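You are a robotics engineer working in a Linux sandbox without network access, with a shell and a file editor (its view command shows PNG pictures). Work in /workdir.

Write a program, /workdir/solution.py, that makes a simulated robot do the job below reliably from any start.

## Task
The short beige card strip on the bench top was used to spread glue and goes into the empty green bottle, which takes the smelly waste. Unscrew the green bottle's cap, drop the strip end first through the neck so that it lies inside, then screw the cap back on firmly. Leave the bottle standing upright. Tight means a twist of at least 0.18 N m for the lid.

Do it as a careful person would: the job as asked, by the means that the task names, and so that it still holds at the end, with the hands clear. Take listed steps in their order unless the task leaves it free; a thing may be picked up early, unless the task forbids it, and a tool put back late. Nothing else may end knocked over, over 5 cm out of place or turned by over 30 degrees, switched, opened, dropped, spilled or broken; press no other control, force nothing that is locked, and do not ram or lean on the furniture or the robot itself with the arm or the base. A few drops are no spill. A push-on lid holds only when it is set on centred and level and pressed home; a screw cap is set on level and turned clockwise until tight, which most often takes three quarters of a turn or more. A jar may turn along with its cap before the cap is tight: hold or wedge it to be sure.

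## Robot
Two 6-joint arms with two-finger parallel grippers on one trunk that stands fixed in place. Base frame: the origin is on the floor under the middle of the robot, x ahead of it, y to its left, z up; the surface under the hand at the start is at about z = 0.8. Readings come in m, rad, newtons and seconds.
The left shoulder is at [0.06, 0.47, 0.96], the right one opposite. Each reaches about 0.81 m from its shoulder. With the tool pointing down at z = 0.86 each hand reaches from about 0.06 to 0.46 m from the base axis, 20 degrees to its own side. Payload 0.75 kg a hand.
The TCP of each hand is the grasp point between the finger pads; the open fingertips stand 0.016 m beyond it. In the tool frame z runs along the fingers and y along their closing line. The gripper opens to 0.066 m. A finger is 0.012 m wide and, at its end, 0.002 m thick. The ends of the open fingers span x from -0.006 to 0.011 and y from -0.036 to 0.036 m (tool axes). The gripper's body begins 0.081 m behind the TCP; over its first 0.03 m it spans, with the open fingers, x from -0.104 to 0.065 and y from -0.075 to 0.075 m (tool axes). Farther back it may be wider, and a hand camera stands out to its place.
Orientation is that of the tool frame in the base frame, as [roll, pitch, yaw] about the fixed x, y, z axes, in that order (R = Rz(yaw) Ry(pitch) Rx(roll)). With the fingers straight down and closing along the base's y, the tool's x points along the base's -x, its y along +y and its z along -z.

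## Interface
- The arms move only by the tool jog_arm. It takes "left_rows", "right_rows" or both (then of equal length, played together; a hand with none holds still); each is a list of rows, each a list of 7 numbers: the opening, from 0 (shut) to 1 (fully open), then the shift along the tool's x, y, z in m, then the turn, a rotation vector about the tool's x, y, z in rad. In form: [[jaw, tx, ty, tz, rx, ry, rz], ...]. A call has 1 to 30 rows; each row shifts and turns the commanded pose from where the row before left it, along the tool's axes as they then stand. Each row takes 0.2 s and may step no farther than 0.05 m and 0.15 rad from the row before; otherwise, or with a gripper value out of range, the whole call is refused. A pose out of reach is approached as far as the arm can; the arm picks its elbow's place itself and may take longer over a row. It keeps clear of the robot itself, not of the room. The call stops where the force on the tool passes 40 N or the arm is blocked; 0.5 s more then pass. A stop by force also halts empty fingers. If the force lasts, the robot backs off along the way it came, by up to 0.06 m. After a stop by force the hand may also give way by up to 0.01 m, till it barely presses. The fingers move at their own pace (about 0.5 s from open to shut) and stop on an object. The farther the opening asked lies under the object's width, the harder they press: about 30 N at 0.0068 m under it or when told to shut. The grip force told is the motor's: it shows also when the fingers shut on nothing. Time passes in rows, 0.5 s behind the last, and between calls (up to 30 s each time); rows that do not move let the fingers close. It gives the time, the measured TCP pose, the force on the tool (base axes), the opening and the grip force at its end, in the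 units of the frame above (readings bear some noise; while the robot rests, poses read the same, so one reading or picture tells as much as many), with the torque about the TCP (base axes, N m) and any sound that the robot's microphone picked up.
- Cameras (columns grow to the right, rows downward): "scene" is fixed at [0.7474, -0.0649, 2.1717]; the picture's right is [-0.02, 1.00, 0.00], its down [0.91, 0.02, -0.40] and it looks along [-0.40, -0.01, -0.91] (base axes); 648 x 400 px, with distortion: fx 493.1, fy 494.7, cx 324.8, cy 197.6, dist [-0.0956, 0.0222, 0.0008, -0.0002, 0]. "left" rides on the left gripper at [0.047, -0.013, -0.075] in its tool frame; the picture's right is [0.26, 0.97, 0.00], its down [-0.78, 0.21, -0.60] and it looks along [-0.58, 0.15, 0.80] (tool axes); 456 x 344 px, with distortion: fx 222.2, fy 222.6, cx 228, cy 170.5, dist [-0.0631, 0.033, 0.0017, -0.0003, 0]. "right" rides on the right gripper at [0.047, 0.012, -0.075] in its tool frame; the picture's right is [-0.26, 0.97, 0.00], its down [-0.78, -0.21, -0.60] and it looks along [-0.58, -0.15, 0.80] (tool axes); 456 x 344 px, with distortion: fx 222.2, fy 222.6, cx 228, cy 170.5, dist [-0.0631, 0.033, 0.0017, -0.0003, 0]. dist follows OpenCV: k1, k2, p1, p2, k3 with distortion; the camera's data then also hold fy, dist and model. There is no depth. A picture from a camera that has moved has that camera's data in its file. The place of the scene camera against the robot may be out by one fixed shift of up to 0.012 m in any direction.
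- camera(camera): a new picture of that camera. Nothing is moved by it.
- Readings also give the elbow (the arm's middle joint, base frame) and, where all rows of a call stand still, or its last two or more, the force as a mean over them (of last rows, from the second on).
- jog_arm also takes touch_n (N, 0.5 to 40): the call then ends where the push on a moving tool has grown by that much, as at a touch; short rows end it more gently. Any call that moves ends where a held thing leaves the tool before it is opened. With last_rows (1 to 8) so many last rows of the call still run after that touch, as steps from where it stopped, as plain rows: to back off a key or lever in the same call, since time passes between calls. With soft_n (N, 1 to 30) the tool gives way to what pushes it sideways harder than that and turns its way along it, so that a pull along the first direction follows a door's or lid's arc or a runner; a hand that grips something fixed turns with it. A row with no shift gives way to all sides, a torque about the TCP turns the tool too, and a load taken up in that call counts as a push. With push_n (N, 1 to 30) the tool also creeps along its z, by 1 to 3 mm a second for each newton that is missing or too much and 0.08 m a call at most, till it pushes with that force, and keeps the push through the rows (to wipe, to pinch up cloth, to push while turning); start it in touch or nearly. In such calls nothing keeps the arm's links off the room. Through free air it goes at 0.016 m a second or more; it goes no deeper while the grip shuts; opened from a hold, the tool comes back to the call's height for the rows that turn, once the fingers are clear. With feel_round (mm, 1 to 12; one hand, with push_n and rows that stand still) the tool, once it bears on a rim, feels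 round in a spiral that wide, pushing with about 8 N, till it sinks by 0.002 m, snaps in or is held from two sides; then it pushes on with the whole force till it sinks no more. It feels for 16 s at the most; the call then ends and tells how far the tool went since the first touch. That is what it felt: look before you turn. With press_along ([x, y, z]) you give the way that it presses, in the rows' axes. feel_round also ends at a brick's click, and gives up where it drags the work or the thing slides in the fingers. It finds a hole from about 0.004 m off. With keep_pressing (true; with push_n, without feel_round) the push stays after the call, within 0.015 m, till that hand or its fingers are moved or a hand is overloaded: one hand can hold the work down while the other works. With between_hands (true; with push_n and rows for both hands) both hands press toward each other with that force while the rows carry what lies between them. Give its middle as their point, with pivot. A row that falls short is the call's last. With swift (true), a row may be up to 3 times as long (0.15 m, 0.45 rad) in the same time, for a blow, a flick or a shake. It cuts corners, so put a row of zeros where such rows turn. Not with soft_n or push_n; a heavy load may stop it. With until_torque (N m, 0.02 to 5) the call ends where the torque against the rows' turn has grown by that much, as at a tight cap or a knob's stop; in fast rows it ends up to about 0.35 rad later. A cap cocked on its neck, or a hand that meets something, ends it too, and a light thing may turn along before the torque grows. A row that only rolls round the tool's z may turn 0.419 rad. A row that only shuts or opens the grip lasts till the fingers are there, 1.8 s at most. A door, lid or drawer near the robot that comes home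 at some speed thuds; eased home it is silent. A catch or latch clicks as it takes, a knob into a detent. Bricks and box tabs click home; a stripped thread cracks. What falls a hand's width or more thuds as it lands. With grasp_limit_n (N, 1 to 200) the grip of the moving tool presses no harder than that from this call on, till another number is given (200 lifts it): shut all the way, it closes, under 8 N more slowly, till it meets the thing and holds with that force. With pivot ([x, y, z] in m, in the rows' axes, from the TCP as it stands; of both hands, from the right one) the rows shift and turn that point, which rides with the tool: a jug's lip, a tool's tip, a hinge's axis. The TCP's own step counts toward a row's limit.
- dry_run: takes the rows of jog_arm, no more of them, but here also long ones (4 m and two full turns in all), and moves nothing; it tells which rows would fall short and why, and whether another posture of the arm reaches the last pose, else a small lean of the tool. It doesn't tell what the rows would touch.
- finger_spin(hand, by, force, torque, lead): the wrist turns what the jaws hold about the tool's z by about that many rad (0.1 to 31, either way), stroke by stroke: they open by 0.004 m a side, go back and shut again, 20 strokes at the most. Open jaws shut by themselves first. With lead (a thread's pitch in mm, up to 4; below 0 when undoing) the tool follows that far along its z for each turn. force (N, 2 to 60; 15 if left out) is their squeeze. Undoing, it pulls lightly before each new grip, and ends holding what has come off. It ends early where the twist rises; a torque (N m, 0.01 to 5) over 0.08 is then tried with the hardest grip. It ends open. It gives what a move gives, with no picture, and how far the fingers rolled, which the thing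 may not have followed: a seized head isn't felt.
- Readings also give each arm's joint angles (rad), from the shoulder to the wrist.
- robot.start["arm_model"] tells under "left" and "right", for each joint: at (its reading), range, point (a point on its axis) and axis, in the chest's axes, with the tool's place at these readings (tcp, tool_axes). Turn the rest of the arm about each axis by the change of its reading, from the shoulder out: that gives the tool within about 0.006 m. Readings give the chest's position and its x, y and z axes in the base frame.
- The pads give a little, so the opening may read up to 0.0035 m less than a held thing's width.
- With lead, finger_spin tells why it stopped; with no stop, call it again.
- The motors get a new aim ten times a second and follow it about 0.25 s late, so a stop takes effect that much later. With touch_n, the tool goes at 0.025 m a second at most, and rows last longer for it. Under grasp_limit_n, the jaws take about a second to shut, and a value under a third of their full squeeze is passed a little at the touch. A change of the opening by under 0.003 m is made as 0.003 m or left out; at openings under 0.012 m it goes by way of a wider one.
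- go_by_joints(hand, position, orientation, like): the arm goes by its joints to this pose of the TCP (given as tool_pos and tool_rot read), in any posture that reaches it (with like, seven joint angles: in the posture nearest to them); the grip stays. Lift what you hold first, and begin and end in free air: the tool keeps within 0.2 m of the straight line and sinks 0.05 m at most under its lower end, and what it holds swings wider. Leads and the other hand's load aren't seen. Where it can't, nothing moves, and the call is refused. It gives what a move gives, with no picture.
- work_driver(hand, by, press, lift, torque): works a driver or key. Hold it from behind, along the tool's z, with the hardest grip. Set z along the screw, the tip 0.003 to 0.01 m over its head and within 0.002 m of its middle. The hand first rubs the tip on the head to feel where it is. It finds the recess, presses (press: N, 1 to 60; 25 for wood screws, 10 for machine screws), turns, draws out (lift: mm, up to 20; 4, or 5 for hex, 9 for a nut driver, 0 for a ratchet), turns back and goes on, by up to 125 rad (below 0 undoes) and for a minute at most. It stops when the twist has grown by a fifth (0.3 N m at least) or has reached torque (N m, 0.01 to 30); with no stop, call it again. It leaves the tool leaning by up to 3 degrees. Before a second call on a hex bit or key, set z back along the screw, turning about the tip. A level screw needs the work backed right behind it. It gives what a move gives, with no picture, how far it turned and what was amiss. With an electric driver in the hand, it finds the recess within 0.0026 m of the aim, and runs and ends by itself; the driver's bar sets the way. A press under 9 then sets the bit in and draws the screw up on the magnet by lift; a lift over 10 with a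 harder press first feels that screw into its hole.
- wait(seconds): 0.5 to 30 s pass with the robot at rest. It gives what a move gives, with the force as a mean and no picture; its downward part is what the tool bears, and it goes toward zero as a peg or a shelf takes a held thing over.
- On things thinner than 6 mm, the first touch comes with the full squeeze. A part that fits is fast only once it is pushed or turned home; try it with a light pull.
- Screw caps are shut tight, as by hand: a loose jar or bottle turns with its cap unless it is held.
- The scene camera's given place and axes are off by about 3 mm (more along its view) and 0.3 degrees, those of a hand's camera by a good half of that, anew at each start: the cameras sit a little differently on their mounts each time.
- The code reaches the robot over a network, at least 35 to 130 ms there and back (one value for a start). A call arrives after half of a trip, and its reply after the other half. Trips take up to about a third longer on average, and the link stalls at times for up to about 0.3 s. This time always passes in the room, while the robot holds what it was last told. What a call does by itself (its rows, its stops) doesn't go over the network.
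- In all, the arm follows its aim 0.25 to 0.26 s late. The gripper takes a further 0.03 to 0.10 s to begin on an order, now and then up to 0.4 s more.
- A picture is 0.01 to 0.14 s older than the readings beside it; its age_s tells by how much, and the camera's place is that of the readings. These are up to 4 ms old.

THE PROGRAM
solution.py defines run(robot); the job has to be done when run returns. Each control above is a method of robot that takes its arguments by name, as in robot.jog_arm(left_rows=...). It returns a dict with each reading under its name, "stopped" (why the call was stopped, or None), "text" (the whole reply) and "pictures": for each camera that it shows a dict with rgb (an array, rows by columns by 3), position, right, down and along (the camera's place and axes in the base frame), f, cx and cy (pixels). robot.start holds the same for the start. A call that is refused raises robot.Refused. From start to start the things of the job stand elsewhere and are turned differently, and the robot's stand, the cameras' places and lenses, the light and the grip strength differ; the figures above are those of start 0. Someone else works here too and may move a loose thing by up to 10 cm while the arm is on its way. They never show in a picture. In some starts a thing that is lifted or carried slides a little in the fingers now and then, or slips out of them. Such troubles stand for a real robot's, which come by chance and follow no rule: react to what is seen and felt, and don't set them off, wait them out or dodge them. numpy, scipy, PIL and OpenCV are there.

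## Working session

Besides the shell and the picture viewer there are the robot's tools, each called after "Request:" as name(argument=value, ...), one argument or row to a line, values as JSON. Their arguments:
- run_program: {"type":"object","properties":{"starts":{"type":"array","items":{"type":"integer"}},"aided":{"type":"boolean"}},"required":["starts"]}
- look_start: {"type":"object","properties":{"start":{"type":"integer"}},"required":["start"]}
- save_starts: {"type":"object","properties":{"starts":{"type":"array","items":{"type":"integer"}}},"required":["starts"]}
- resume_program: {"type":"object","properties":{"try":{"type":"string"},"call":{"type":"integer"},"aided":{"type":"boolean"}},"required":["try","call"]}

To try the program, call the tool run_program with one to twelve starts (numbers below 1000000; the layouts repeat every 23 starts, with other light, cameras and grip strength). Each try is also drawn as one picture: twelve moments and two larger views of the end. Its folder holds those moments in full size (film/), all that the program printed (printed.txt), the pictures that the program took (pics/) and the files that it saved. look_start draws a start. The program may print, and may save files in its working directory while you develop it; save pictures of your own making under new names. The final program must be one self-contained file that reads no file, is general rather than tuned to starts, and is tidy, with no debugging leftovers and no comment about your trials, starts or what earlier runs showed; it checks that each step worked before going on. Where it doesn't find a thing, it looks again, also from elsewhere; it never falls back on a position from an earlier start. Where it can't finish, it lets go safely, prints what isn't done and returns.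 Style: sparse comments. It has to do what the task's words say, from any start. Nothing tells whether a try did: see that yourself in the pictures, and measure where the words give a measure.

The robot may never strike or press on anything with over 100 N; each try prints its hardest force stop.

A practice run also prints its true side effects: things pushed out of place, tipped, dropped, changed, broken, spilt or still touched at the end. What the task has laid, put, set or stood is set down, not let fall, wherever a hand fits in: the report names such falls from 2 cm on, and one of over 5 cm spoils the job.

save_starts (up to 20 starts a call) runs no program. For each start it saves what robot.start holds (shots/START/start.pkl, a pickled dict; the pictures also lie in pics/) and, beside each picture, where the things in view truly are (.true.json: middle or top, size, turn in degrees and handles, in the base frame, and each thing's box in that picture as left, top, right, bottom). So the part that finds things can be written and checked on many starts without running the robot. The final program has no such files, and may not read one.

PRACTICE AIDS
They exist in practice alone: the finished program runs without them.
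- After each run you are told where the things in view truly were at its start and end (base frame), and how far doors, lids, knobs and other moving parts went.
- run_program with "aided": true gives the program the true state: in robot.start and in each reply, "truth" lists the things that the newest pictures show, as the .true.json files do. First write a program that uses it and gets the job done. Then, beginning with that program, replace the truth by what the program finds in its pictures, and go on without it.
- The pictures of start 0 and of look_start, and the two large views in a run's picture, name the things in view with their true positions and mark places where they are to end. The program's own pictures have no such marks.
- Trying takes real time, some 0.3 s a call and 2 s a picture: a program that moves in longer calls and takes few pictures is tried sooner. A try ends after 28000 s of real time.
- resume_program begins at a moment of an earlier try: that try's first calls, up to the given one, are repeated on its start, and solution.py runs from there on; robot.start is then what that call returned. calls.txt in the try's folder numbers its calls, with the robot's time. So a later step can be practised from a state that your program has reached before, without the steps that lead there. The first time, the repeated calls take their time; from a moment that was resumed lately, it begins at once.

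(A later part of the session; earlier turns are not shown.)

```bash
cd /workdir/src && cat a_geo.py b_bench.py
```

```text
"""Puts the card strip into the green bottle and screws the cap back on."""
from collections import namedtuple
from functools import cache, partial
from itertools import product

import cv2
import numpy as np
from scipy.spatial.transform import Rotation

BENCH = 0.8
UP = np.array([0.0, 0.0, 1.0])
LEVEL = np.array([1.0, 1.0, 0.0])
norm = np.linalg.norm


class Setback(Exception):
    """A step did not work and may be tried again."""


class Lost(Setback):
    """A thing is in none of the views."""


def turn(vector):
    return cv2.Rodrigues(np.asarray(vector, float))[0]


def rotvec(R):
    return Rotation.from_matrix(R).as_rotvec()


def unit(v):
    return v / (norm(v, axis=-1, keepdims=True) + 1e-12)


def wrap(angle):
    return (angle + np.pi) % (2 * np.pi) - np.pi


def toward(heading):
    return np.array([np.cos(heading), np.sin(heading), 0.0])


def bearing(v):
    return np.arctan2(v[1], v[0])


def apart(a, b):
    return norm((a - b)[..., :2], axis=-1)


def on_bench(p):
    return p * LEVEL + BENCH * UP


def tool_axes(heading, tilt=0.0, roll=0.0):
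    """The tool leaning from straight down toward a heading, and rolled about its fingers."""
    return turn([0, 0, heading]) @ turn([0, np.pi - tilt, 0]) @ turn([0, 0, roll])


def grid(xs, ys, z=BENCH):
    return np.stack(np.meshgrid(xs, ys, [z], indexing='ij'), -1)[:, :, 0]


def blur(image, sigma):
    return cv2.GaussianBlur(image, (0, 0), sigma)


def disc(radius):
    return cv2.getStructuringElement(cv2.MORPH_ELLIPSE, (2 * radius + 1, 2 * radius + 1))


def morph(mask, operation, radius):
    return cv2.morphologyEx(mask.astype(np.uint8), operation, disc(radius)) > 0


def sample(image, uv, how=cv2.INTER_LINEAR):
    uv = uv.astype(np.float32)
    return cv2.remap(image, uv[..., 0], uv[..., 1], how)


class View:
    """A picture with the place of its camera."""

    def __init__(self, picture):
        self.rgb = np.asarray(picture['rgb'], np.float32)
        self.soft = blur(self.rgb, 0.7)
        self.p = np.array(picture['position'], float)
        axes = np.array([picture['right'], picture['down'], picture['along']], float).T
        self.R = Rotation.from_matrix(axes).as_matrix()
        self.focal = np.array([picture['f'], picture.get('fy', picture['f'])])
        self.centre = np.array([picture['cx'], picture['cy']])
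        self.dist = picture.get('dist', np.zeros(5))
        self.hidden = np.zeros(self.rgb.shape[:2], bool)

    def project(self, points, p=None, R=None):
        q = (points - (self.p if p is None else p)) @ (self.R if R is None else R)
        depth = np.maximum(q[..., 2], 1e-4)
        x, y = np.clip(q[..., 0] / depth, -2, 2), np.clip(q[..., 1] / depth, -2, 2)
        k1, k2, p1, p2, k3 = self.dist
        r2 = x * x + y * y
        gain = 1 + r2 * (k1 + r2 * (k2 + r2 * k3))
        u = x * gain + 2 * p1 * x * y + p2 * (r2 + 2 * x * x)
        v = y * gain + 2 * p2 * x * y + p1 * (r2 + 2 * y * y)
        return np.stack([u, v], -1) * self.focal + self.centre

    def shows(self, uv):
        seen = (uv > 3).all(-1) & (uv < np.array(self.hidden.shape[::-1]) - 4).all(-1)
        seen[seen] = ~self.hidden[uv[seen][:, 1].astype(int), uv[seen][:, 0].astype(int)]
        return seen

    def hide(self, corners):
        mask = np.zeros(self.hidden.shape, np.uint8)
        cv2.fillConvexPoly(mask, cv2.convexHull(self.project(corners).round().astype(np.int32)), 1)
        self.hidden = self.hidden | morph(mask, cv2.MORPH_DILATE, 4)
from a_geo import *


def wood_mask(rgb):
    f = np.log(blur(rgb, 1.2) + 2)
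    red, yellow, light = f[..., 0] - f[..., 1], f[..., 1] - f[..., 2], f[..., 1]
    brown = (red > 0.06) & (red < 0.55) & (yellow > 0.05) & (yellow < 0.55) & (red + yellow > 0.2) & (light > 3.8)
    if brown.sum() < 500:
        return np.zeros(red.shape, bool)
    red, yellow, light = (v - np.median(v[brown]) for v in (red, yellow, light))
    return (np.abs(red) < 0.09) & (np.abs(yellow) < 0.13) & (light > -0.55) & (light < 0.5)


def patched(mask, radius):
    return morph(cv2.medianBlur(mask.astype(np.uint8), 3), cv2.MORPH_CLOSE, radius)


def grain(image, mask, sigma):
    weight = mask.astype(np.float32)
    fine, coarse = (blur(image * weight, s) / (blur(weight, s) + 1e-4) for s in (sigma, 4 * sigma))
    return (fine - coarse) * weight


class Bench:
    """The free band of the bench top as the fixed camera shows it. Its grain places the hand cameras."""
    CELL, DEPTH = 0.002, 0.29

    def __init__(self, view):
        self.points = grid(np.arange(0.16, 0.8, self.CELL), np.arange(-0.6, 0.56, self.CELL))
        x, y = self.points[..., 0], self.points[..., 1]
        self.image, wood = self.flatten(view, self.layers(view), wood_mask(view.rgb), view.p, view.R, self.points)
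        wood = patched(wood, 1)
        _, label, stats, _ = cv2.connectedComponentsWithStats((~wood).astype(np.uint8))
        wood |= (stats[:, 4] * self.CELL ** 2 < 0.002)[label]
        clear = cv2.morphologyEx(wood.astype(np.uint8), cv2.MORPH_OPEN, disc(20), borderValue=0) > 0
        spans = []
        for column in clear.T:
            first = column.argmax()
            length = np.argmin(np.r_[column[first:], False])
            if length * self.CELL > 0.15:
                spans.append(x[[first, first + length - 1], 0])
        if not spans:
            raise Setback('the bench top is not in sight')
        fronts, backs = np.transpose(spans)
        self.front = np.percentile(fronts, 30)
        self.back = min(np.percentile(backs, 65), self.front + self.DEPTH)
        self.mask = morph(clear, cv2.MORPH_ERODE, 3) & (x > self.front + 0.008) & (x < self.back - 0.004)

    @staticmethod
    def layers(view):
        grey = np.log(view.rgb.mean(2) + 5)
        return grey, blur(grey, 1.2), blur(grey, 2.4)

    def flatten(self, view, layers, wood, p, R, points):
        uv = view.project(points, p, R)
        depth, distance = (points - p) @ R[:, 2], norm(points - p, axis=-1)
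        pixels = view.focal[0] * self.CELL / np.maximum(depth, 1e-3)
        sharp, soft, softer = (sample(layer, uv) for layer in layers)
        a, b = np.clip(pixels / 1.5 - 1, 0, 1), np.clip(pixels / 3 - 1, 0, 1)
        image = (sharp * (1 - a) + soft * a) * (1 - b) + softer * b
        mask = sample(wood.astype(np.uint8), uv, cv2.INTER_NEAREST) > 0
        return image.astype(np.float32), mask & (depth > 0.3 * distance) & (p[2] - BENCH > 0.5 * distance)

    def locate(self, view):
        """The camera's true place and axes with their covariance, or None."""
        layers, wood = self.layers(view), morph(patched(wood_mask(view.rgb), 3), cv2.MORPH_ERODE, 2)
        p, R = view.p, view.R
        rows, columns = np.nonzero(self.flatten(view, layers, wood, p, R, self.points)[1])
        if len(rows) < 1500:
            return None
        box = tuple(slice(max(v.min() - 30, 0), v.max() + 30) for v in (rows, columns))
        points, known, known_mask = self.points[box], self.image[box], self.mask[box]

        pad = int((0.02 + 0.2 * (p[2] - BENCH)) / self.CELL)
        padded = np.pad(np.clip(grain(known, known_mask, 1.5), -0.08, 0.08), pad)
        for angles in (np.arange(-12, 13, 2), np.arange(-2, 3)):
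            matches = []
            for angle in np.radians(angles):
                turned = turn(angle * UP) @ R
                image, mask = self.flatten(view, layers, wood, p, turned, points)
                if mask.sum() < 1000:
                    return None
                seen = np.clip(grain(image, mask, 1.5), -0.08, 0.08)
                energy = cv2.matchTemplate(padded ** 2, mask.astype(np.float32), cv2.TM_CCORR).clip(1e-3)
                match = cv2.matchTemplate(padded, seen, cv2.TM_CCORR) / np.sqrt(energy * (seen ** 2).sum())
                shift = np.r_[np.unravel_index(match.argmax(), match.shape), pad] - pad
                matches.append((match.max(), turned, shift * self.CELL, points[mask].mean(0)))
            _, R, shift, middle = max(matches, key=lambda m: m[0])
            R = turn(np.cross(unit(middle - p), unit(middle + shift - p))) @ R

        prior = np.repeat([0.015, 0.08], 3) ** -2
        for sigma in (3, 1.6, 0.9):
            for _ in range(8):
                image, mask = self.flatten(view, layers, wood, p, R, points)
                mask &= known_mask
                core = morph(mask, cv2.MORPH_ERODE, 2)
                if core.sum() < 600:
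                    return None
                a, b = (grain(v, mask, sigma) for v in (known, image))
                a, b = (np.tanh(v / (4 * np.median(np.abs(v[core])) + 1e-6)) for v in (a, b))
                gx, gy = (g[core] for g in np.gradient((a + b) / 2, self.CELL))
                ray = points[core] - p
                slope = np.c_[gx, gy, -(gx * ray[:, 0] + gy * ray[:, 1]) / ray[:, 2]]
                J, residual = np.c_[slope, np.cross(ray, slope)], (b - a)[core]
                spread = 1.48 * np.median(np.abs(residual))
                weight = 1 / (spread ** 2 + residual ** 2 / 4) / (12 * sigma ** 2)
                H = J.T @ (J * weight[:, None]) + np.diag(prior)
                moved = np.r_[p - view.p, rotvec(R @ view.R.T)]
                step = 1.3 * np.linalg.solve(H, J.T @ (weight * residual) - prior * moved)
                p, R = p + step[:3], turn(step[3:]) @ R
                if np.abs(step).max() < 1e-4:
                    break
        self.score = np.corrcoef(a[core], b[core])[0, 1]  #D
        if np.corrcoef(a[core], b[core])[0, 1] < 0.55:
            return None
        return p, R, np.linalg.inv(H)
```

```bash
cd /workdir/src && cat c_see.py z_dev.py
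```

```text
from b_bench import *

NECK_R, RING_R, RING_Z, RIM = 0.0127, 0.0163, 0.1863, 0.203
CAP_R, CAP_H, CAP_TOP = 0.0162, 0.016, 0.206
BODY = np.array([[0.0, 0.026], [0.006, 0.0301], [0.129, 0.0297], [0.1806, NECK_R], [RIM, NECK_R]])
LABEL, TAPER = (0.04, 0.102), 0.33
STRIP_L, STRIP_W = 0.05, 0.018
CAP = np.array([[-CAP_H, CAP_R], [0.0, CAP_R]])
CAPPED = np.r_[BODY[:-1], [[CAP_TOP - CAP_H - 1e-5, NECK_R]], CAP + [CAP_TOP, 0]]
GREEN, PALE, RED, ANY = np.array([[-0.5, 1, -0.5], [0.5, 0, 0.5], [1, -0.3, 0], [0, 0, 0]])


def greenness(view):
    f = blur(view.rgb, 0.8)
    return np.clip(f @ GREEN / (f.mean(2) + 15) / 0.12 - 1, 0, 1).astype(np.float32)


def spot(view, profile, near, span):
    """Where on the bench an upright solid of this profile best covers the picture's green, and how well."""
    seen = (~view.hidden).astype(np.float32)
    green = greenness(view) * seen
    heights = np.linspace(*profile[[0, -1], 0], 16)[1:-1]
    widths = np.interp(heights, *profile.T)[:, None] * [-0.8, -0.4, 0, 0.4, 0.8, -1.4, 1.4]
    for pitch in (0.008, 0.002):
        steps = np.arange(-span, span + 1e-4, pitch)
        feet = grid(near[0] + steps, near[1] + steps).reshape(-1, 1, 1, 3)
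        across = unit(np.cross(UP, feet - view.p))
        uv = view.project(feet + (heights - profile[0, 0])[:, None, None] * UP + widths[..., None] * across)
        hit, known = (sample(v, uv.reshape(len(feet), -1, 2)).reshape(uv.shape[:3]).mean(1) for v in (green, seen))
        cover = hit[:, :5].mean(1)
        score = cover + 0.4 * (1 - known[:, :5].mean(1)) - 0.5 * hit[:, 5:].mean(1)
        best, feet = score.argmax(), feet.reshape(-1, 3)
        near, span = feet[(score > score[best] - 0.02) & (apart(feet, feet[best]) < 0.02)].mean(0), 0.014
    return near, cover[best]


def find_edges(image, uv, normals, tints, reach):
    """Along each normal, the offset and height of the step at which the tint falls off."""
    offsets = np.arange(-reach - 2, reach + 2.01, 0.5)
    along = normals[:, ::-1] * [1, -1]
    lines = uv[:, None] + offsets[:, None] * normals[:, None]
    colours = np.mean([sample(image, lines + k * along[:, None]) for k in (-1.5, 0, 1.5)], axis=0)
    drop, offsets = colours[:, :-4] - colours[:, 4:], offsets[2:-2]
    step = np.where(tints.any(1)[:, None], np.einsum('ijk,ik->ij', drop, tints), norm(drop, axis=2))
    a, b, c = step[:, :-2], step[:, 1:-1], step[:, 2:]
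    height = b * ((b >= a) & (b >= c))
    pick = np.arange(len(uv)), (height * np.exp(-0.5 * (offsets[1:-1] / reach) ** 2)).argmax(1)
    fraction = (a - c)[pick] / np.minimum((a - 2 * b + c)[pick], -1e-6)
    return offsets[1:-1][pick[1]] + 0.25 * np.clip(fraction, -1, 1), height[pick]


def fit(view, outline, p, R, spread, reaches=(12, 8, 5, 3, 2, 2)):
    """Moves a frame till its outline lies on the picture's edges. Gives it with the share of edges met."""
    start, start_axes, prior = p, R, np.r_[spread, 1e-4] ** -2.0
    for reach in reaches:
        points, normals, tints = outline(R.T @ (view.p - p))
        points, normals = p + points @ R.T, normals @ R.T
        uv = view.project(points)
        keep = view.shows(uv) & ((points - view.p) @ view.R[:, 2] > 0.01)
        if keep.sum() < 12:
            return start, start_axes, 0.0
        points, normals, tints, uv = points[keep], normals[keep], tints[keep], uv[keep]
        flow = np.stack([view.project(points + 1e-4 * axis) - uv for axis in np.eye(3)], -1) / 1e-4
        along = np.einsum('ijk,ik->ij', flow, np.cross(normals, points - view.p))
        outward = unit(along[:, ::-1] * [1, -1])
        outward *= np.sign(np.einsum('ij,ijk,ik->i', outward, flow, normals))[:, None]
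        offset, height = find_edges(view.soft, uv, outward, tints, reach)
        slope = np.einsum('ij,ijk->ik', outward, flow)
        J = np.c_[slope @ R, np.cross(points - p, slope) @ R]
        moved, step = np.r_[R.T @ (p - start), rotvec(start_axes.T @ R)], np.zeros(6)
        for scale in reach / np.array([1, 2, 4, 4]):
            weight = np.clip(height / 15 - 0.2, 0, 1) / (1 + ((offset - J @ step) / max(scale, 0.6)) ** 2) ** 2
            weight /= max(scale, 1.0) ** 2
            step = np.linalg.solve(J.T @ (J * weight[:, None]) + np.diag(prior), J.T @ (weight * offset) - prior * moved)
        p, R = p + R @ step[:3], R @ turn(step[3:])
    view.dbg = dict(uv=uv, good=(np.abs(offset - J @ step) < 1.2) & (height > 6), res=offset - J @ step, X=(points - p) @ R, out=outward, height=height, J=J, offset=offset, slope=slope @ R)  #D
    return p, R, np.mean((np.abs(offset - J @ step) < 1.2) & (height > 6))


def pierced(points, eye, profile, begin, end):
    """Whether the lines of sight cut the solid between these distances beyond the points."""
    along = points[:, None] + np.arange(begin, end, 0.002)[:, None] * unit(points - eye)[:, None]
    return (norm(along[..., :2], axis=-1) < np.interp(along[..., 2], *profile.T, left=0, right=0) - 3e-4).any(1)


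def flanks(eye, profile, heights):
    radius = np.interp(heights, *profile.T)
    slope = (np.interp(heights + 5e-4, *profile.T) - np.interp(heights - 5e-4, *profile.T)) / 1e-3
    cosine = (radius - slope * (heights - eye[2])) / norm(eye[:2])
    seen = np.abs(cosine) < 0.98
    angle = bearing(eye) + np.r_[np.arccos(cosine[seen]), -np.arccos(cosine[seen])]
    radius, slope, heights = (np.tile(v[seen], 2) for v in (radius, slope, heights))
    out = np.c_[np.cos(angle), np.sin(angle)]
    return np.c_[out * radius[:, None], heights], np.c_[out, -slope]


def circle(eye, radius, height):
    """Points of a level circle, their outward normals as seen, and how far each faces the eye."""
    angle = np.linspace(0, 2 * np.pi, 60, endpoint=False)
    out = np.c_[np.cos(angle), np.sin(angle), 0 * angle]
    points = out * radius + height * UP
    normals = unit(np.cross(np.cross(UP, out), points - eye))
    return points, normals * np.sign((normals * out).sum(1))[:, None], (unit(eye - points) * out).sum(1)


def rims(profile):
    return np.concatenate([circle(UP, radius, height)[0] for height, radius in profile])


def gather(parts):
    return [np.concatenate(v) for v in zip(*((p, n, np.broadcast_to(t, p.shape)) for p, n, t in parts))]


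def bottle_outline(eye, capped):
    profile, radius, height = (CAPPED, CAP_R, CAP_TOP) if capped else (BODY, NECK_R, RIM)
    parts = [(*flanks(eye, BODY, np.arange(0.008, 0.178, 0.003)), GREEN)]
    for level, sign in zip(LABEL, (-1, 1)):
        points, normals, facing = circle(eye, 0.03, level)
        near = facing > 0.15
        parts.append((points[near], normals[near] * sign * np.sign(normals[near, 2:]), RED))
    shoulder, normals, facing = circle(eye, *BODY[2, ::-1])
    crease = (facing < 0) & (facing + TAPER * unit(eye - shoulder)[:, 2] > 0)
    parts.append((shoulder[crease], normals[crease], GREEN))
    top, top_normals, facing = circle(eye, radius, height)
    outer = (facing > 0) != (eye[2] > height)
    heads = [(*flanks(eye, profile, np.arange(0.192, height - 0.001, 0.002)), capped), (top[outer], top_normals[outer], capped)]
    if eye[2] > RING_Z:
        heads.append((*circle(eye, RING_R, RING_Z)[:2], True))
    for points, normals, pale in heads:
        backed = pierced(points, eye, BODY, 0.004, 0.22)
        parts.append((points[~backed], normals[~backed], GREEN))
        if pale:
            parts.append((points[backed], normals[backed], PALE))
    if capped and eye[2] > height:
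        parts.append((top[~outer], top_normals[~outer], ANY))
    points, normals, tints = gather(parts)
    seen = ~pierced(points, eye, profile, -0.22, -0.003)
    return points[seen], normals[seen], tints[seen]


def strip_outline(eye, free):
    """In a frame at the pinch, with z toward the free end and y across the strip. The lit rear end has two edges."""
    face, half, rear = 0.001 * np.sign(eye[0]), STRIP_W / 2, free - STRIP_L
    parts = []
    for a, b, outward, tint in (((face, -half, free), (face, half, free), (0, 0, 1), (RED - GREEN) / 4),
                                ((face, -half, rear), (face, half, rear), (0, 0, 1), PALE),
                                ((-face, -half, rear), (-face, half, rear), (0, 0, -1), PALE),
                                ((face, -half, rear), (face, -half, free), (0, -1, 0), ANY),
                                ((face, half, rear), (face, half, free), (0, 1, 0), ANY)):
        points = np.linspace(a, b, int(norm(np.subtract(a, b)) / 0.001))[1:-1]
        normals = unit(np.cross(points[-1] - points[0], points - eye))
        parts.append((points, normals * np.sign(normals @ outward)[:, None], tint))
    return gather(parts)


def cap_outline(eye):
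    """In a frame at the middle of the cap's top."""
    top, top_normals, facing = circle(eye, CAP_R, 0.0)
    low, low_normals, low_facing = circle(eye, CAP_R, -CAP_H)
    return gather([(top, top_normals, np.where(facing[:, None] > 0, ANY, GREEN)),
                   (low[low_facing > 0], low_normals[low_facing > 0], GREEN),
                   (*flanks(eye, CAP, np.arange(-0.014, -0.001, 0.002)), GREEN)])


def strip_in(view, low, high):
    """The middle and axis of the pale patch between two corners of the bench that is shaped like the strip, or None."""
    cell = 0.001
    points = grid(np.arange(low[0], high[0], cell), np.arange(low[1], high[1], cell), BENCH + 0.002)
    uv = view.project(points)
    colour = blur(sample(view.rgb, uv) + 2, 0.7)
    wood = sample(patched(wood_mask(view.rgb), 2).astype(np.float32), uv, cv2.INTER_NEAREST)
    wood *= (points - view.p) @ view.R[:, 2] > 0.02

    def widely(image):
        small = cv2.resize(image, None, fx=0.125, fy=0.125, interpolation=cv2.INTER_AREA)
        return cv2.resize(blur(small, 4), image.shape[1::-1])

    share = widely(wood) + 1e-5
    red, green, blue = np.log(colour / (widely(colour * wood[..., None]) / share[..., None] + 1e-3)).transpose(2, 0, 1)
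    pale = morph((green > 0.25) & (blue > 0.15) & (green > red) & (red > 0.1) & (share > 0.05), cv2.MORPH_OPEN, 2)
    count, label, stats, _ = cv2.connectedComponentsWithStats(pale.astype(np.uint8))
    outside = np.pad(colour[1:-1, 1:-1].max(2) < 3, 1, constant_values=True)
    found = []
    for k in range(1, count):
        if not 400e-6 < stats[k, 4] * cell ** 2 < 2000e-6:
            continue
        near = morph(label == k, cv2.MORPH_DILATE, 3)
        around = morph(label == k, cv2.MORPH_DILATE, 8) & ~near
        halfway = (np.median(colour[label == k, 1]) + np.median(colour[around, 1])) / 2
        patch = points[morph(near & (colour[..., 1] > halfway), cv2.MORPH_OPEN, 1)]
        if len(patch) < 100 or outside[near].any():
            continue
        spread, axes = np.linalg.eigh(np.cov(patch[:, :2].T))
        width, length = np.sqrt(12 * spread)
        misfit = [(length - STRIP_L) / 0.005, (width - STRIP_W) / 0.003,
                  (1 - len(patch) * cell ** 2 / (length * width)) / 0.06, (1 - wood[around].mean()) / 0.3]
        found.append((norm(misfit) ** 2, on_bench(patch.mean(0)), np.r_[axes[:, 1], 0]))
    note('strip', [(round(a, 1), b.round(4), round(np.degrees(bearing(c)))) for a, b, c in sorted(found, key=lambda f: f[0])[:2]])  #D
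    misfit, *place = min(found, key=lambda f: f[0], default=[np.inf])
    return place if misfit < 4 else None


def card_in_mouth(view, mouth):
    """Whether the mouth, seen from above, shows a patch that is about as pale as the wood around and yellower."""
    steps = np.arange(-0.008, 0.0081, 0.0005)
    points = grid(mouth[0] + steps, mouth[1] + steps, mouth[2])
    wood = np.median(view.rgb[wood_mask(view.rgb)], axis=0)
    red, green, blue = np.log((sample(view.soft, view.project(points)) + 2) / (wood + 2)).transpose(2, 0, 1)
    card = (green > -0.5) & (green - red > 0.03) & (green - red < 0.25) & (np.abs(green - blue) < 0.3)
    note('inside', morph(card & (apart(points, mouth) < 0.008), cv2.MORPH_OPEN, 2).sum(), np.round([np.median(v[card]) for v in (red, green, blue)], 2))  #D
    return morph(card & (apart(points, mouth) < 0.008), cv2.MORPH_OPEN, 2).sum() > 40
import pickle, io, contextlib, traceback
REPLAY = None
LOG = None
def note(*a): print(*a)
class Log:
    def __init__(s, robot):
        s.r = robot; s.old = []; s.start = robot.start
        if REPLAY:
            s.old = pickle.load(open('/workdir/runs/%s/log.pkl' % REPLAY[0], 'rb'))[:REPLAY[1] + 1]; s.start = s.old.pop(0)[2]
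        s.items = [('start', {}, s.start)]; s.Refused = robot.Refused
    def __getattr__(s, name):
        f = getattr(s.r, name)
        def g(**k):
            if s.old:
                n, _, out = s.old.pop(0); assert n == name, (n, name)
                if not s.old: print('--- live ---')
            else: out = f(**k)
            s.items.append((name, k, out))
            if name == 'camera': print('  #%d pic %s' % (len(s.items) - 1, k['camera']), show())
            for l in out['text'].split('\n'):
                if 'sound' in l or 'hear' in l or 'microphone' in l: print('SOUND', l)
            return out
        return g
def truth(name):
    for it in LOG.items[::-1]:
        for t in it[2].get('truth', []):
            if t['name'] == name: return t
def show():
    ts = [t for t in LOG.items[-1][2].get('truth', []) if t['name'] in ('thinner bottle', 'lid', 'card strip')]
    return ' '.join('%s %s %d %d' % (t['name'][-3:], t['centre'], t['yaw'], t['tilt']) for t in ts)
def keep(tag, **k):
    KEPT.append((tag, len(LOG.items) - 1, k))
KEPT = []
_run = run
def run(robot):
    global LOG
    np.set_printoptions(suppress=True, linewidth=200)
    LOG = Log(robot)
    with open('out.txt', 'w') as f, contextlib.redirect_stdout(f):
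        try: _run(LOG)
        except Exception: print(traceback.format_exc())
    pickle.dump(LOG.items, open('log.pkl', 'wb')); pickle.dump(KEPT, open('kept.pkl', 'wb'))
    print(*[l[:200] for l in open('out.txt') if l.startswith(('Not done', 'Done', 'Traceback', 'SETBACK', 'Setback', 'SOUND', 'TURNED'))][:14])
```

```bash
cd /workdir/src && sed -n 1,330p e_job.py
```

```text
from d_hand import *

TIP = np.array([0.0075, 0, 0.016])
GRIP_Z, GRIP_TILT, CAP_GRIP, STROKE, LIFT, LEAN, SLANT = 0.095, 1.42, 0.003, 2.8, 0.014, 0.5, 0.35
CAP_GAP, CLUTTER_H, TORQUE, TRIES = 0.031, 0.13, 0.3, 8
Pinch = namedtuple('Pinch', 'hand along skew tilt')


def seats(origin, axes, pivot, shifts, pitches):
    """A frame after each slide along its own axes and each turn about the line between the fingers."""
    turns = [turn([0, pitch, 0]) for pitch in pitches]
    return [(pivot + T @ (origin + axes @ shift - pivot), T @ axes) for shift in product(*shifts) for T in turns]


def held_cap():
    top = CAP_GRIP * UP
    return Load('cap', CAP_GAP, 0.0, cap_outline, rims(CAP), -CAP_H * UP,
                seats(top, np.diag([1, -1, -1]), top, ([0], [0], [0]), (0, 0.1, -0.1)),
                [0.004, 0.001, 0.004, 0.01, 0.1], (8, 5, 3, 2, 2))


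def held_strip(plan):
    free, axes = 0.04 - 0.009 * np.tan(abs(plan.skew)), turn([0, plan.tilt - np.pi / 2, 0])
    corners = np.array(list(product((-0.001, 0.001), (-STRIP_W / 2, STRIP_W / 2), (free - STRIP_L, free))))
    pinch, shifts = TIP - 0.001 * axes[:, 0], ([0], (0, -0.002, 0.002), (0, -0.004, 0.004, -0.008, 0.008))
    return Load('strip', STRIP_W - 0.0005, plan.tilt, partial(strip_outline, free=free), corners, free * UP,
                seats(pinch, axes, pinch, shifts, (0, -0.15, 0.15, 0.3, 0.45)),
                [0.002, 0.002, 0.004, 0.02, 0.1], (7, 4, 3, 2, 2))


def held_bottle(hand, foot, capped):
    (p, R), shifts = hand.pose(), ((0, -0.012, -0.024, 0.012), [0], (0, -0.012))
    axes = R.T @ turn(hand.heading(foot) * UP)
    return Load('bottle', hand.gap(), 0.0, partial(bottle_outline, capped=capped), rims(BODY), 0 * UP,
                seats(R.T @ (foot - p), axes, 0 * UP, shifts, (0, -0.15, 0.15, -0.3, 0.3)),
                [0.02, 0.004, 0.01, 0.03, 0.2], (24, 14, 8, 4, 2, 2))


def pinch_pose(plan, middle, axis):
    axis = axis * np.sign(axis @ plan.along)
    R = tool_axes(bearing(axis) + plan.skew, plan.tilt)
    return middle - (0.015 - 0.009 * np.tan(abs(plan.skew))) * axis - R @ TIP, R


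def from_bottle(points, foot):
    outside = apart(points, foot[..., None, :]) - np.interp(points[:, 2] - BENCH, *CAPPED.T)
    above = points[:, 2] - BENCH - CAP_TOP
    return (np.hypot(outside.clip(0), above.clip(0)) + np.maximum(outside, above).clip(None, 0)).min(-1)


class Job:
    def __init__(self, robot):
        self.robot = Robot(robot)
        self.left, self.right = Hand(self.robot, 'left'), Hand(self.robot, 'right')
        self.bench = self.foot = self.home = self.strip = self.cap = None
        self.capped, self.tight, self.upset, self.tried = True, True, True, []

    # Moving about

    def from_clutter(self, points):
        return np.maximum(self.bench.back - 0.01 - points[:, 0], points[:, 2] - BENCH - CLUTTER_H).min()

    def clearance(self, hand, q):
        points = hand.hull(q)
        room = points[:, 2].min() - BENCH
        if self.foot is not None:
            room = min(room, from_bottle(points, self.foot), self.from_clutter(points))
        return room

    def travel(self, hand, p, R, like=(0, 0, 0, 0, 1.0, 0)):
        """Takes a hand to a pose by its joints, drawn in on the way where that keeps it clearer."""
        start, goal = hand.joints(), hand.solve(p, R, like, margin=0.01)
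        if goal is None:
            raise Setback(f'the {hand.side} hand cannot reach {p.round(3)}')
        first, last = (np.r_[q[0], -0.3, 1.5, q[3:]] for q in (start, goal))
        routes = [[goal], [(start + last) / 2, goal], [(first + goal) / 2, goal], [first, last, goal]]

        def room(route):
            path = np.concatenate([np.linspace(a, b, 9)[1:] for a, b in zip([start] + route, route)])
            return min(0.03, *(self.clearance(hand, q) for q in path))

        note('  room', np.round([room(r) for r in routes], 3))  #D
        for q in max(routes, key=room):
            hand.swing(q)

    def leave(self, hand):
        """Takes a hand out of its work, opened unless it carries something."""
        way, hand.way_out = hand.way_out, None
        if way is not None:
            if not hand.holds():
                hand.grip(hand.WIDEST)
            try:
                hand.line(hand.pose()[0] + way, step=0.012)
            except Setback:
                hand.nudge(way)
        if not hand.holds():
            hand.load = None

    def put_down(self, hand):
        """Lays the held thing on a free spot that the hand reaches."""
        middle, side = (self.bench.front + self.bench.back) / 2, np.sign(hand.shoulder[1])
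        others = [p for p in (self.foot, self.cap, self.strip and self.strip[0]) if p is not None]
        options = []
        for place in grid([middle - 0.02, middle + 0.02], side * np.arange(0.1, 0.49, 0.02)).reshape(-1, 3):
            R = tool_axes(hand.heading(place), np.clip(hand.load_tilt(), 0, 0.9))
            p = place - R @ hand.tip()
            low, high = (hand.solve(p + height * UP, R) for height in (-0.01, 0.09))
            if low is not None and high is not None and min(abs(low[4]), abs(high[4])) > 0.2:
                room = min(0.2, 4 * from_bottle(hand.hull(low), self.foot), *(apart(place, v) for v in others))
                options.append((room - 0.05 * norm(place[:2] - [middle - 0.02, 0.34 * side]), place, p, R))
        if not options:
            raise Setback(f'there is no place for the {hand.load.name}')
        _, place, p, R = max(options, key=lambda option: option[0])
        self.travel(hand, p + 0.08 * UP, R)
        hand.way_out = 0.08 * UP
        hand.move(p + 0.012 * UP, R, step=0.015)
        hand.touch_down(p, R)
        hand.check_load()
        if hand.load.name == 'cap':
            self.cap = place
        hand.load = None
        self.leave(hand)

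    def rest(self, hand):
        self.leave(hand)
        if hand.load:
            self.put_down(hand)
        place = np.array([0.27, 0.45 * np.sign(hand.shoulder[1]), 1.13])
        if norm(hand.pose()[0] - place) > 0.03:
            self.travel(hand, place, tool_axes(0))

    def clear_hands(self):
        self.rest(self.left)
        self.rest(self.right)

    # Finding things

    def overviews(self):
        """Views of the whole bench: the fixed camera's, then those of the hands."""
        self.clear_hands()
        view = self.robot.view('scene')
        self.bench = self.bench or Bench(view)
        yield view
        for hand in (self.left, self.right):
            for heading in -np.sign(hand.shoulder[1]) * np.array([0.3, 0.8, 1.2]):
                self.travel(hand, on_bench(hand.shoulder) + 0.36 * toward(heading) + 0.3 * UP, tool_axes(heading))
                yield hand.look(self.bench)
            self.rest(hand)

    def find_bottle(self):
        for view in self.overviews():
            foot, cover = spot(view, CAPPED if self.capped else BODY, np.array([0.4, 0.1, BENCH]), 0.4)
            note('scene bottle', foot.round(4), round(cover, 2))  #D
            if cover > 0.7:
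                self.foot = foot
                return
        raise Lost('no upright green bottle is in sight')

    def strip_on_bench(self, view):
        return strip_in(view, (self.bench.front - 0.02, -0.55), (self.bench.back + 0.07, 0.55))

    def find_strip(self):
        for view in self.overviews():
            self.strip = self.strip_on_bench(view)
            if self.strip:
                return
        raise Lost('the card strip is not in sight')

    def find_cap(self):
        """Finds the cap on the bench, or else takes it to be on the bottle."""
        for view in self.overviews():
            view.hide(self.foot + rims(BODY + [0, 0.012]))
            place, cover = spot(view, CAP, np.array([0.4, 0.1, BENCH]), 0.45)
            note('scene cap', place.round(4), round(cover, 2))  #D
            if cover > 0.7:
                self.cap = place
                return
        self.capped = True

    def refresh(self):
        if self.upset:
            self.find_bottle()
            if not self.capped and self.cap is None:
                self.find_cap()
            self.upset = False

    def see_bottle(self, hand, level=False, height_doubt=0.002):
        """Renews the bottle's place from a hand's picture. Gives the middle of its mouth."""
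        view = hand.look_past_load(self.bench if level else None)
        outline, spread = partial(bottle_outline, capped=self.capped), [0.02, 0.02, height_doubt, 0.01, 0.01]
        near, cover = spot(view, BODY, self.foot, 0.13)
        fits = [fit(view, outline, start, np.eye(3), spread) for start in (near, self.foot)]
        foot, axes, quality = max(fits, key=lambda f: f[2])
        note('bottle', near.round(4), round(cover, 2), foot.round(4), (foot + RIM * axes[:, 2]).round(4), np.degrees(rotvec(axes)).round(1), np.round([f[2] for f in fits], 2), hasattr(view, 'dbg') and len(view.dbg['uv']))  #D
        keep('bottle', p=view.p, R=view.R, hidden=view.hidden, foot=foot, axes=axes, capped=self.capped, side=hand.side, before=self.foot, pose=hand.pose())  #D
        if quality < 0.5:
            raise Setback('the bottle is not where it was')
        moved = apart(foot, self.foot)
        self.foot = on_bench(foot + GRIP_Z * axes[:, 2])
        if moved > 0.035:
            raise Setback('the bottle has moved')
        return foot + RIM * axes[:, 2]

    def strip_inside(self):
        """Looks down through the neck for the strip."""
        hand = self.left
        self.rest(self.right)
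        R = self.drop_axes(hand, self.foot, 0.8)
        self.travel(hand, self.foot + 0.27 * UP - 0.03 * R[:, 2], R)
        hand.way_out = 0.04 * UP
        mouth = self.see_bottle(hand, level=True)
        hand.settle(mouth + 0.115 * UP - R @ hand.eye, R, within=0.002)
        return card_in_mouth(hand.look(), mouth)

    def see_strip(self, hand, level=False):
        middle, axis = self.strip
        found = strip_in(hand.look(self.bench if level else None), middle - 0.08, middle + 0.08)
        if not found or apart(found[0], middle) > 0.03 or abs(found[1] @ axis) < 0.97:
            raise Setback('the strip is not where it was')
        self.strip = found

    def see_cap(self, level=False):
        """Renews the place of the cap on the bench. Gives the middle of its top."""
        view = self.left.look(self.bench if level else None)
        view.hide(self.foot + rims(BODY + [0, 0.005]))
        near, cover = spot(view, CAP, self.cap, 0.04)
        top, _, quality = fit(view, cap_outline, near + CAP_H * UP, np.eye(3), [0.02, 0.02, 0.005, 0.01, 0.01])
        note('loose cap', near.round(4), round(cover, 2), top.round(4), round(quality, 2))  #D
        keep('cap', p=view.p, R=view.R, hidden=view.hidden, top=top)  #D
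        self.cap = on_bench(top) if quality > 0.5 else None
        if self.cap is None:
            raise Setback('the cap is not where it was')
        return top

    # Planning

    def side_grip(self, foot, back=0.0):
        heading = self.right.heading(foot)
        return foot + GRIP_Z * UP - back * toward(heading), tool_axes(heading, GRIP_TILT)

    def can_hold(self, foot):
        return self.right.solve(*self.side_grip(foot, -0.005), margin=0.04) is not None

    def drop_axes(self, hand, foot, tilt, lean=0.0):
        """The hand's axes that hang a strip, pinched with this tilt, end down and leaning in its own plane."""
        side = np.sign(hand.shoulder[1])
        heading = hand.heading(foot) + 0.25 * side
        return turn(side * lean * toward(heading)) @ tool_axes(heading, np.pi / 2 - tilt, np.pi)

    def can_drop(self, hand, foot, tilt):
        axes = (self.drop_axes(hand, foot, tilt, lean) for lean in (0, LEAN))
        return all(hand.solve(foot + (RIM + 0.06) * UP - R @ TIP, R) is not None for R in axes)

    def pinches(self):
        """The ways to pinch the strip, as (cost, plan, points that the hand takes up)."""
        middle, axis = self.strip
        for hand, end, skew, tilt in product((self.right, self.left), (1, -1), np.linspace(-0.75, 0.75, 11),
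                                             (0.4, 0.52, 0.66, 0.8)):
            plan = Pinch(hand, end * axis, skew, tilt)
            p, R = pinch_pose(plan, middle, axis)
            postures = [hand.solve(p + shift, R, margin=0.04) for shift in (0 * UP, 0.025 * UP - 0.05 * R[:, 2], 0.08 * UP)]
            if any(q is None or abs(q[4]) < 0.25 or abs(q[5]) > 2.9 for q in postures):
                continue
            points = np.concatenate([hand.hull(q) for q in postures])
            cost = (skew / 0.4) ** 2 + ((tilt - 0.5) / 0.3) ** 2 + max(1.5 - self.from_clutter(points) / 0.01, 0) ** 2
            cost += 4 * (hand is self.left) + 3 * sum(norm(rotvec(R.T @ old)) < 0.2 for old in self.tried)
            yield cost, plan, points

    def plan(self, with_strip):
        """Where the bottle is to stand for both hands to work on it, and how to pinch the strip then."""
        spots = grid(np.arange(self.bench.front + 0.06, self.bench.back - 0.04, 0.02), np.arange(-0.1, 0.3, 0.02))
        spots = np.r_[[self.foot], spots.reshape(-1, 3)]
        reach = apart(spots, self.left.shoulder), apart(spots, self.right.shoulder)
        costs = 4 * apart(spots, self.foot) + (np.clip(reach[0] - 0.46, 0, 1) / 0.035) ** 2
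        costs += (np.clip(reach[1] - 0.66, 0, 1) / 0.04) ** 2 + 1.5 * (np.arange(len(spots)) > 0)
        usable = (reach[0] < 0.505) & np.array([self.can_hold(spot) for spot in spots])
        for other in (self.cap, self.strip and self.strip[0]):
            if other is not None:
                usable[1:] &= apart(spots[1:], other) > 0.08
        spots, costs = spots[usable], costs[usable]
        options = []
        if len(spots) and not with_strip:
            options.append((costs, None))
        elif len(spots):
            drops = cache(lambda hand, tilt: np.array([self.can_drop(hand, spot, tilt) for spot in spots]))
            for cost, plan, points in self.pinches():
                cramped = (1 - from_bottle(points, spots) / 0.04).clip(0) ** 2
                options.append((np.where(drops(plan.hand, plan.tilt), costs + cost + 12 * cramped, np.inf), plan))
        costs, plan = min(options, key=lambda option: option[0].min(), default=(np.array([np.inf]), None))
        note('plan', costs.min().round(1), plan and (plan.hand.side, plan.along.round(2), round(plan.skew, 2), plan.tilt), self.foot.round(3), len(spots) and spots[costs.argmin()].round(3))  #D
        if costs.min() > 25:
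            raise Setback('the things are out of reach')
        return spots[costs.argmin()], plan

    # The bottle

    def reach_bottle(self):
        hand = self.right
        hand.grip(hand.WIDEST)
        for back, height, tilt in ((0.24, 0.24, 0.1), (0.16, 0.2, 0.5)):
            heading = hand.heading(self.foot)
            self.travel(hand, self.foot - back * toward(heading) + height * UP, tool_axes(heading, tilt))
            self.see_bottle(hand, level=True)
        self.travel(hand, *self.side_grip(self.foot, 0.11), like=np.zeros(6))
        hand.way_out = -0.09 * toward(hand.heading(self.foot))
        for back in (0.075, 0.05, 0.027):
            self.see_bottle(hand)
            hand.settle(*self.side_grip(self.foot, back), within=0.0015)
        self.see_bottle(hand)
        hand.move(*self.side_grip(self.foot, -0.003), step=0.008)

    def hold_bottle(self):
        if self.right.way_out is None:
            self.reach_bottle()
        if self.right.grip(0) < 0.05:
            raise Setback('the fingers missed the bottle')
        self.home = self.foot if self.home is None else self.home

    def over_mouth(self, roll):
        """Brings the left hand, or the cap in it, over the bottle's mouth. Gives the mouth and the hand's axes."""
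        hand = self.left
        heading = hand.heading(self.foot)
        R = tool_axes(heading, 0, roll)
        self.leave(hand)
        self.travel(hand, self.foot + 0.275 * UP, tool_axes(heading))
        self.see_bottle(hand, level=True)
        self.travel(hand, self.foot + 0.26 * UP, R)
        hand.way_out = 0.06 * UP
        mouth = self.see_bottle(hand, level=True)
        hand.settle(mouth + (0.012 * UP - R @ hand.tip() if hand.load else 0.03 * UP), R)
```

```bash
cd /workdir/src && sed -n 331,660p e_job.py
```

```text
        return self.see_bottle(hand), R

    def grip_cap(self, roll):
        hand = self.left
        hand.grip(0.05)
        mouth, R = self.over_mouth(roll)
        hand.settle(mouth + (CAP_TOP - RIM + CAP_GRIP) * UP, R)
        if not 0.022 < hand.grip(0) < 0.037:
            raise Setback('the fingers missed the top of the bottle')
        self.home = self.foot if self.home is None else self.home

    def bring(self, goal):
        """Carries the bottle to a place and sets it down."""
        if apart(self.foot, goal) < 0.012:
            return
        if self.can_hold(self.foot) and self.can_hold(goal):
            hand = self.right
            self.rest(self.left)
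            self.hold_bottle()
        else:
            hand = self.left
            self.rest(self.right)
            self.grip_cap(0)
        hand.take(held_bottle(hand, self.foot, self.capped))
        hand.see_load(0.5)
        standing, (p, R) = hand.seat, hand.pose()
        swivel = turn((hand.heading(goal) - hand.heading(self.foot)) * UP)
        hand.way_out = swivel @ hand.way_out
        try:
            hand.move(p + LIFT * UP, R, step=0.004)
            hand.settle(p + LIFT * UP, R, within=0.002, tries=2)
            hand.move(goal + swivel @ (p - self.foot) + LIFT * UP, swivel @ R, step=0.01)
        finally:
            self.stand(hand, (R @ standing[1])[:, 2], (p + R @ standing[0])[2])
        if norm(hand.seat[0] - standing[0]) > 0.008:
            raise Setback('the bottle slid in the fingers')
        if hand is self.left:
            self.rest(hand)

    def stand(self, hand, upright, floor):
        """Sets the held bottle down, turned upright about the wrist however it has slid, and opens the fingers."""
        def righting():
            return np.cross(hand.pose()[1] @ hand.seat[1][:, 2], upright)

        try:
            hand.see_load(0.5)
            for _ in range(4):
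                (p, before), (foot, _) = hand.pose(), hand.seat
                R = turn(righting()) @ before
                p = (p + hand.TOOL * (R - before)[:, 2]) * LEVEL + (floor - R[2] @ foot) * UP
                if norm(righting()) > 0.03:
                    hand.settle(p + 0.008 * UP, R, within=0.002, tries=2)
                hand.touch_down(p, R)
                self.foot = on_bench(p + R @ foot)
                seen = hand.see_load(0.5)
                note('STAND', seen, np.degrees(righting()).round(1), show())  #D
                if not seen or norm(righting()) < 0.07:
                    break
        finally:
            hand.load = None
            hand.grip(hand.WIDEST)

    # The cap

    def take_cap_off(self):
        hand = self.left
        self.hold_bottle()
        self.grip_cap(STROKE)
        self.tight = False
        if abs(hand.gap() - CAP_GAP) > 0.003:
            self.capped = False
            raise Lost('the cap is not in sight')
        hand.move(hand.pose()[0] + 0.002 * UP)
        stopped = hand.roll(-STROKE - hand.joints()[5], rise=0.004)
        if stopped:
            raise Setback(stopped)
        (p, R), low = hand.pose(), self.right.pose()[0]
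        hand.move(p + 0.018 * UP, R, step=0.003)
        note('lift', hand.pose()[0] - p, self.right.pose()[0] - low, hand.gap())  #D
        if (hand.pose()[0] - p - self.right.pose()[0] + low)[2] < 0.011 or hand.gap() < 0.025:
            raise Setback('the cap is still on')
        self.capped = False
        hand.take(held_cap())

    def fetch_cap(self):
        hand, R = self.left, tool_axes(0)
        hand.grip(0.055)
        self.travel(hand, self.cap + 0.15 * UP, R)
        hand.way_out = 0.08 * UP
        self.see_cap(level=True)
        hand.settle(self.cap + 0.045 * UP, R, within=0.002)
        hand.settle(self.see_cap() + CAP_GRIP * UP, R)
        hand.grip(0)
        self.cap = None
        if not hand.take(held_cap()):
            raise Setback('the fingers missed the cap')
        hand.move(hand.pose()[0] + 0.015 * UP, step=0.005)
        if not hand.see_load(0.45):
            raise Setback('the cap sits badly in the fingers')

    def seat_cap(self):
        """Sets the cap on aslant, draws it till its low side hooks on the neck, and levels it under a light push."""
        hand, tip = self.left, self.left.tip()
        mouth, level = self.over_mouth(0.4 - STROKE)
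        aside = level[:, 1]

        def pose(offset, height, lean):
            R = turn(lean * np.cross(UP, aside)) @ level
            return mouth + offset * aside + height * UP - R @ tip, R

        def height():
            p, R = hand.pose()
            return (p + R @ tip - mouth)[2]

        def tell(tag):  #D
            p, R = hand.pose(); c = p + R @ tip - mouth  #D
            note('AT', tag, np.round(np.array([c @ np.cross(aside, UP), c @ aside, c[2]]) * 1e3, 1), hand.read('wrist_force'))  #D

        for _ in range(4):
            if not hand.see_load(0.45):
                raise Setback('the cap sits badly in the fingers')
            tip = tip if norm(hand.tip() - tip) < 0.004 else hand.tip()
            hand.move(*pose(0.005, 0.014, SLANT))
            hand.settle(*pose(0.005, 0.008, SLANT), tries=2)
            hand.move(*pose(0.005, -0.001, SLANT), step=0.002)
            downward = dict(push_n=2, press_along=list(-hand.pose()[1][2]))
            hand.play([np.zeros(6)] * 4, **downward)
            landed = height()
            tell('landed')  #D
            hand.line(*pose(-0.005, height(), SLANT), step=0.0015, **downward)
            tell('slid')  #D
            hand.line(*pose(-0.003, height(), 0), step=0.0015, push_n=2)
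            tell('level')  #D
            hand.roll(0.6, pace=0.1, push_n=3)
            tell('turned')  #D
            if height() < max(landed - 0.004, -0.007) and hand.holds():
                self.capped, hand.load = True, None
                return mouth
            hand.move(hand.pose()[0] + 0.014 * UP, step=0.003)
            hand.move(*pose(0, 0.014, 0))
            mouth = self.see_bottle(hand)
        raise Setback('the cap does not go over the neck')

    def tighten(self, mouth):
        hand, turned = self.left, 0.0
        for _ in range(3):
            hand.grip(0.042)
            hand.roll(-STROKE - hand.joints()[5])
            hand.settle(mouth + 0.009 * UP, tool_axes(hand.heading(mouth), 0, -STROKE))
            if abs(hand.grip(0) - CAP_GAP) > 0.003:
                raise Setback('the fingers missed the cap')
            hand.move(hand.pose()[0] - 0.002 * UP)
            begin = hand.joints()[5]
            stopped = hand.roll(STROKE - begin, rise=-0.004, pace=0.2, until_torque=TORQUE)
            turned += hand.joints()[5] - begin
            note('TURNED', np.degrees(turned).round(), hand.read('torque'), self.right.read('torque'), show())  #D
            if stopped:
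                break
        if 'torque' not in (stopped or '') or turned < 3.5:
            raise Setback(f'the cap is not tight after {np.degrees(turned):.0f} degrees')

    # The strip

    def pinch(self, plan):
        hand = plan.hand
        heading = hand.heading(self.strip[0])
        hand.grip(0.04)
        self.travel(hand, self.strip[0] - 0.17 * toward(heading) + 0.25 * UP, tool_axes(heading, 0.1))
        self.see_strip(hand, level=True)
        p, R = pinch_pose(plan, *self.strip)
        self.tried.append(R)
        self.travel(hand, p + 0.025 * UP - 0.05 * R[:, 2], R)
        hand.way_out = 0.08 * UP
        self.see_strip(hand, level=True)
        p, R = pinch_pose(plan, *self.strip)
        hand.settle(p + 0.02 * UP - 0.02 * R[:, 2], R, within=0.002)
        self.see_strip(hand)
        p, R = pinch_pose(plan, *self.strip)
        hand.settle(p + 0.012 * UP, R)
        hand.touch_down(p, R)
        for _ in range(4):
            if hand.grip(0, 6) < STRIP_W + 0.0008:
                break
            hand.nudge(0.002 * UP)
        if not hand.take(held_strip(plan)):
            raise Setback('the fingers missed the strip')
        hand.move(hand.pose()[0] + 0.02 * UP, step=0.005)
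        self.leave(hand)
        if not hand.load:
            raise Setback('the strip slipped out of the fingers')
        self.tried.pop()

    def see_held_strip(self, hand):
        """Measures the strip's seat with its free end against the green of the bottle's shoulder."""
        for lean in (LEAN, LEAN / 3):
            R = self.drop_axes(hand, self.foot, hand.load.tilt, lean)
            sight = R @ (hand.tip() - hand.eye)
            hand.move(self.foot + 0.13 * UP + sight * (RIM - 0.11) / sight[2] - R @ hand.tip(), R)
            if hand.see_load(0.8) and self.can_drop(hand, self.foot, hand.load_tilt()):
                return
        raise Setback('the strip sits badly in the fingers')

    def insert(self, hand):
        """Hooks the strip's low corner into the mouth, leads it to the wall, straightens it and lets go."""
        side, tilt, tip = np.sign(hand.shoulder[1]), hand.load.tilt, hand.tip()
        ahead = unit(self.drop_axes(hand, self.foot, tilt)[:, 2] * LEVEL)
        across = side * np.cross(ahead, UP)

        def pose(aside, height, lean=LEAN, back=0.0):
            R = self.drop_axes(hand, self.foot, tilt, lean)
            corner = tip + [0, side * STRIP_W / 2, 0]
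            return mouth + aside * across + height * UP - back * ahead - R @ corner, R

        mouth = self.foot + RIM * UP
        self.travel(hand, *pose(0.004, 0.03, back=0.11))
        hand.way_out = 0.06 * UP - 0.02 * ahead
        mouth = self.see_bottle(hand, level=True)
        self.see_held_strip(hand)
        tilt, tip = hand.load_tilt(), hand.tip()
        hand.settle(*pose(0.004, 0.015, back=0.07), within=0.002)
        mouth = self.see_bottle(hand, height_doubt=0.01)
        hand.move(*pose(0.004, 0.018))
        again = self.see_bottle(hand, height_doubt=0.01)
        note('MOUTH', np.round(np.array([(again - mouth) @ across, (again - mouth)[2], (again - mouth) @ ahead]) * 1e3, 1))  #D
        if apart(again, mouth) > 0.008:
            raise Setback('the bottle has moved')
        mouth = (mouth + again) / 2
        hand.settle(*pose(0.004, 0.005))
        for ways in (((0.004, -0.004), (0.011, -0.005)), ((0.012, -0.007, LEAN / 2), (0.012, -0.012, 0), (0.009, -0.018, 0))):
            for way in ways:
                hand.move(*pose(*way), step=0.003)
                p, R = hand.pose(); c = p + R @ (tip + [0, side * STRIP_W / 2, 0]) - mouth; note('CORNER', way, np.round(np.array([c @ across, c[2], c @ ahead]) * 1e3, 1), show())  #D
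            if not hand.see_load(0.7) or norm(hand.tip() - tip) > 0.004:
                raise Setback('the strip shifted in the fingers')
            note('TIP moved', ((hand.tip() - tip) * 1e3).round(1))  #D
        hand.grip(0.04)
        hand.load = None
        self.leave(hand)

    # The steps of the job

    def unscrew(self):
        self.refresh()
        if self.capped:
            self.find_strip()
            self.bring(self.plan(True)[0])
            self.take_cap_off()
        self.clear_hands()
        if self.cap is None:
            raise Setback('the cap slipped out of the fingers')

    def drop_strip(self):
        self.refresh()
        try:
            self.find_strip()
        except Lost:
            if self.strip_inside():
                return
            raise
        place, plan = self.plan(True)
        self.bring(place)
        self.leave(self.right)
        if plan.hand is self.left:
            self.rest(self.right)
        self.pinch(plan)
        self.strip = None
        self.insert(plan.hand)
        if not self.strip_inside():
            raise Setback('the strip is not seen in the bottle')

    def screw_on(self):
        self.refresh()
        self.bring(self.plan(False)[0])
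        if self.capped:
            self.take_cap_off()
        else:
            self.hold_bottle()
            self.fetch_cap()
        self.tighten(self.seat_cap())
        self.tight = True
        self.leave(self.left)

    def put_back(self):
        self.refresh()
        self.bring(self.home)
        self.find_bottle()
        if apart(self.foot, self.home) > 0.04:
            raise Setback('the bottle is not in its place')

    def attempt(self, step):
        """Runs a step till it works or a thing is lost. Tells whether it worked."""
        for _ in range(TRIES):
            note('=====', step.__name__, _)  #D
            try:
                step()
                return True
            except Setback as setback:
                print(f'Setback in {step.__name__}: {setback}')
                self.upset = True
                if isinstance(setback, Lost):
                    break
        return False


def run(robot):
    job = Job(robot)
    inside = job.attempt(job.unscrew) and job.attempt(job.drop_strip)
    closed = job.tight or job.attempt(job.screw_on)
    standing = job.home is None or job.attempt(job.put_back)
    clear = job.attempt(job.clear_hands)
    undone = [text for done, text in (
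        (inside, 'the strip is not known to be in the bottle'), (closed, 'the cap is not on tight'),
        (standing, 'the bottle is not known to stand in its place'), (clear, 'the hands are not clear')) if not done]
    print('Not done: ' + '; '.join(undone) if undone else 'Done: the strip is in the bottle and the cap is on tight.')
```

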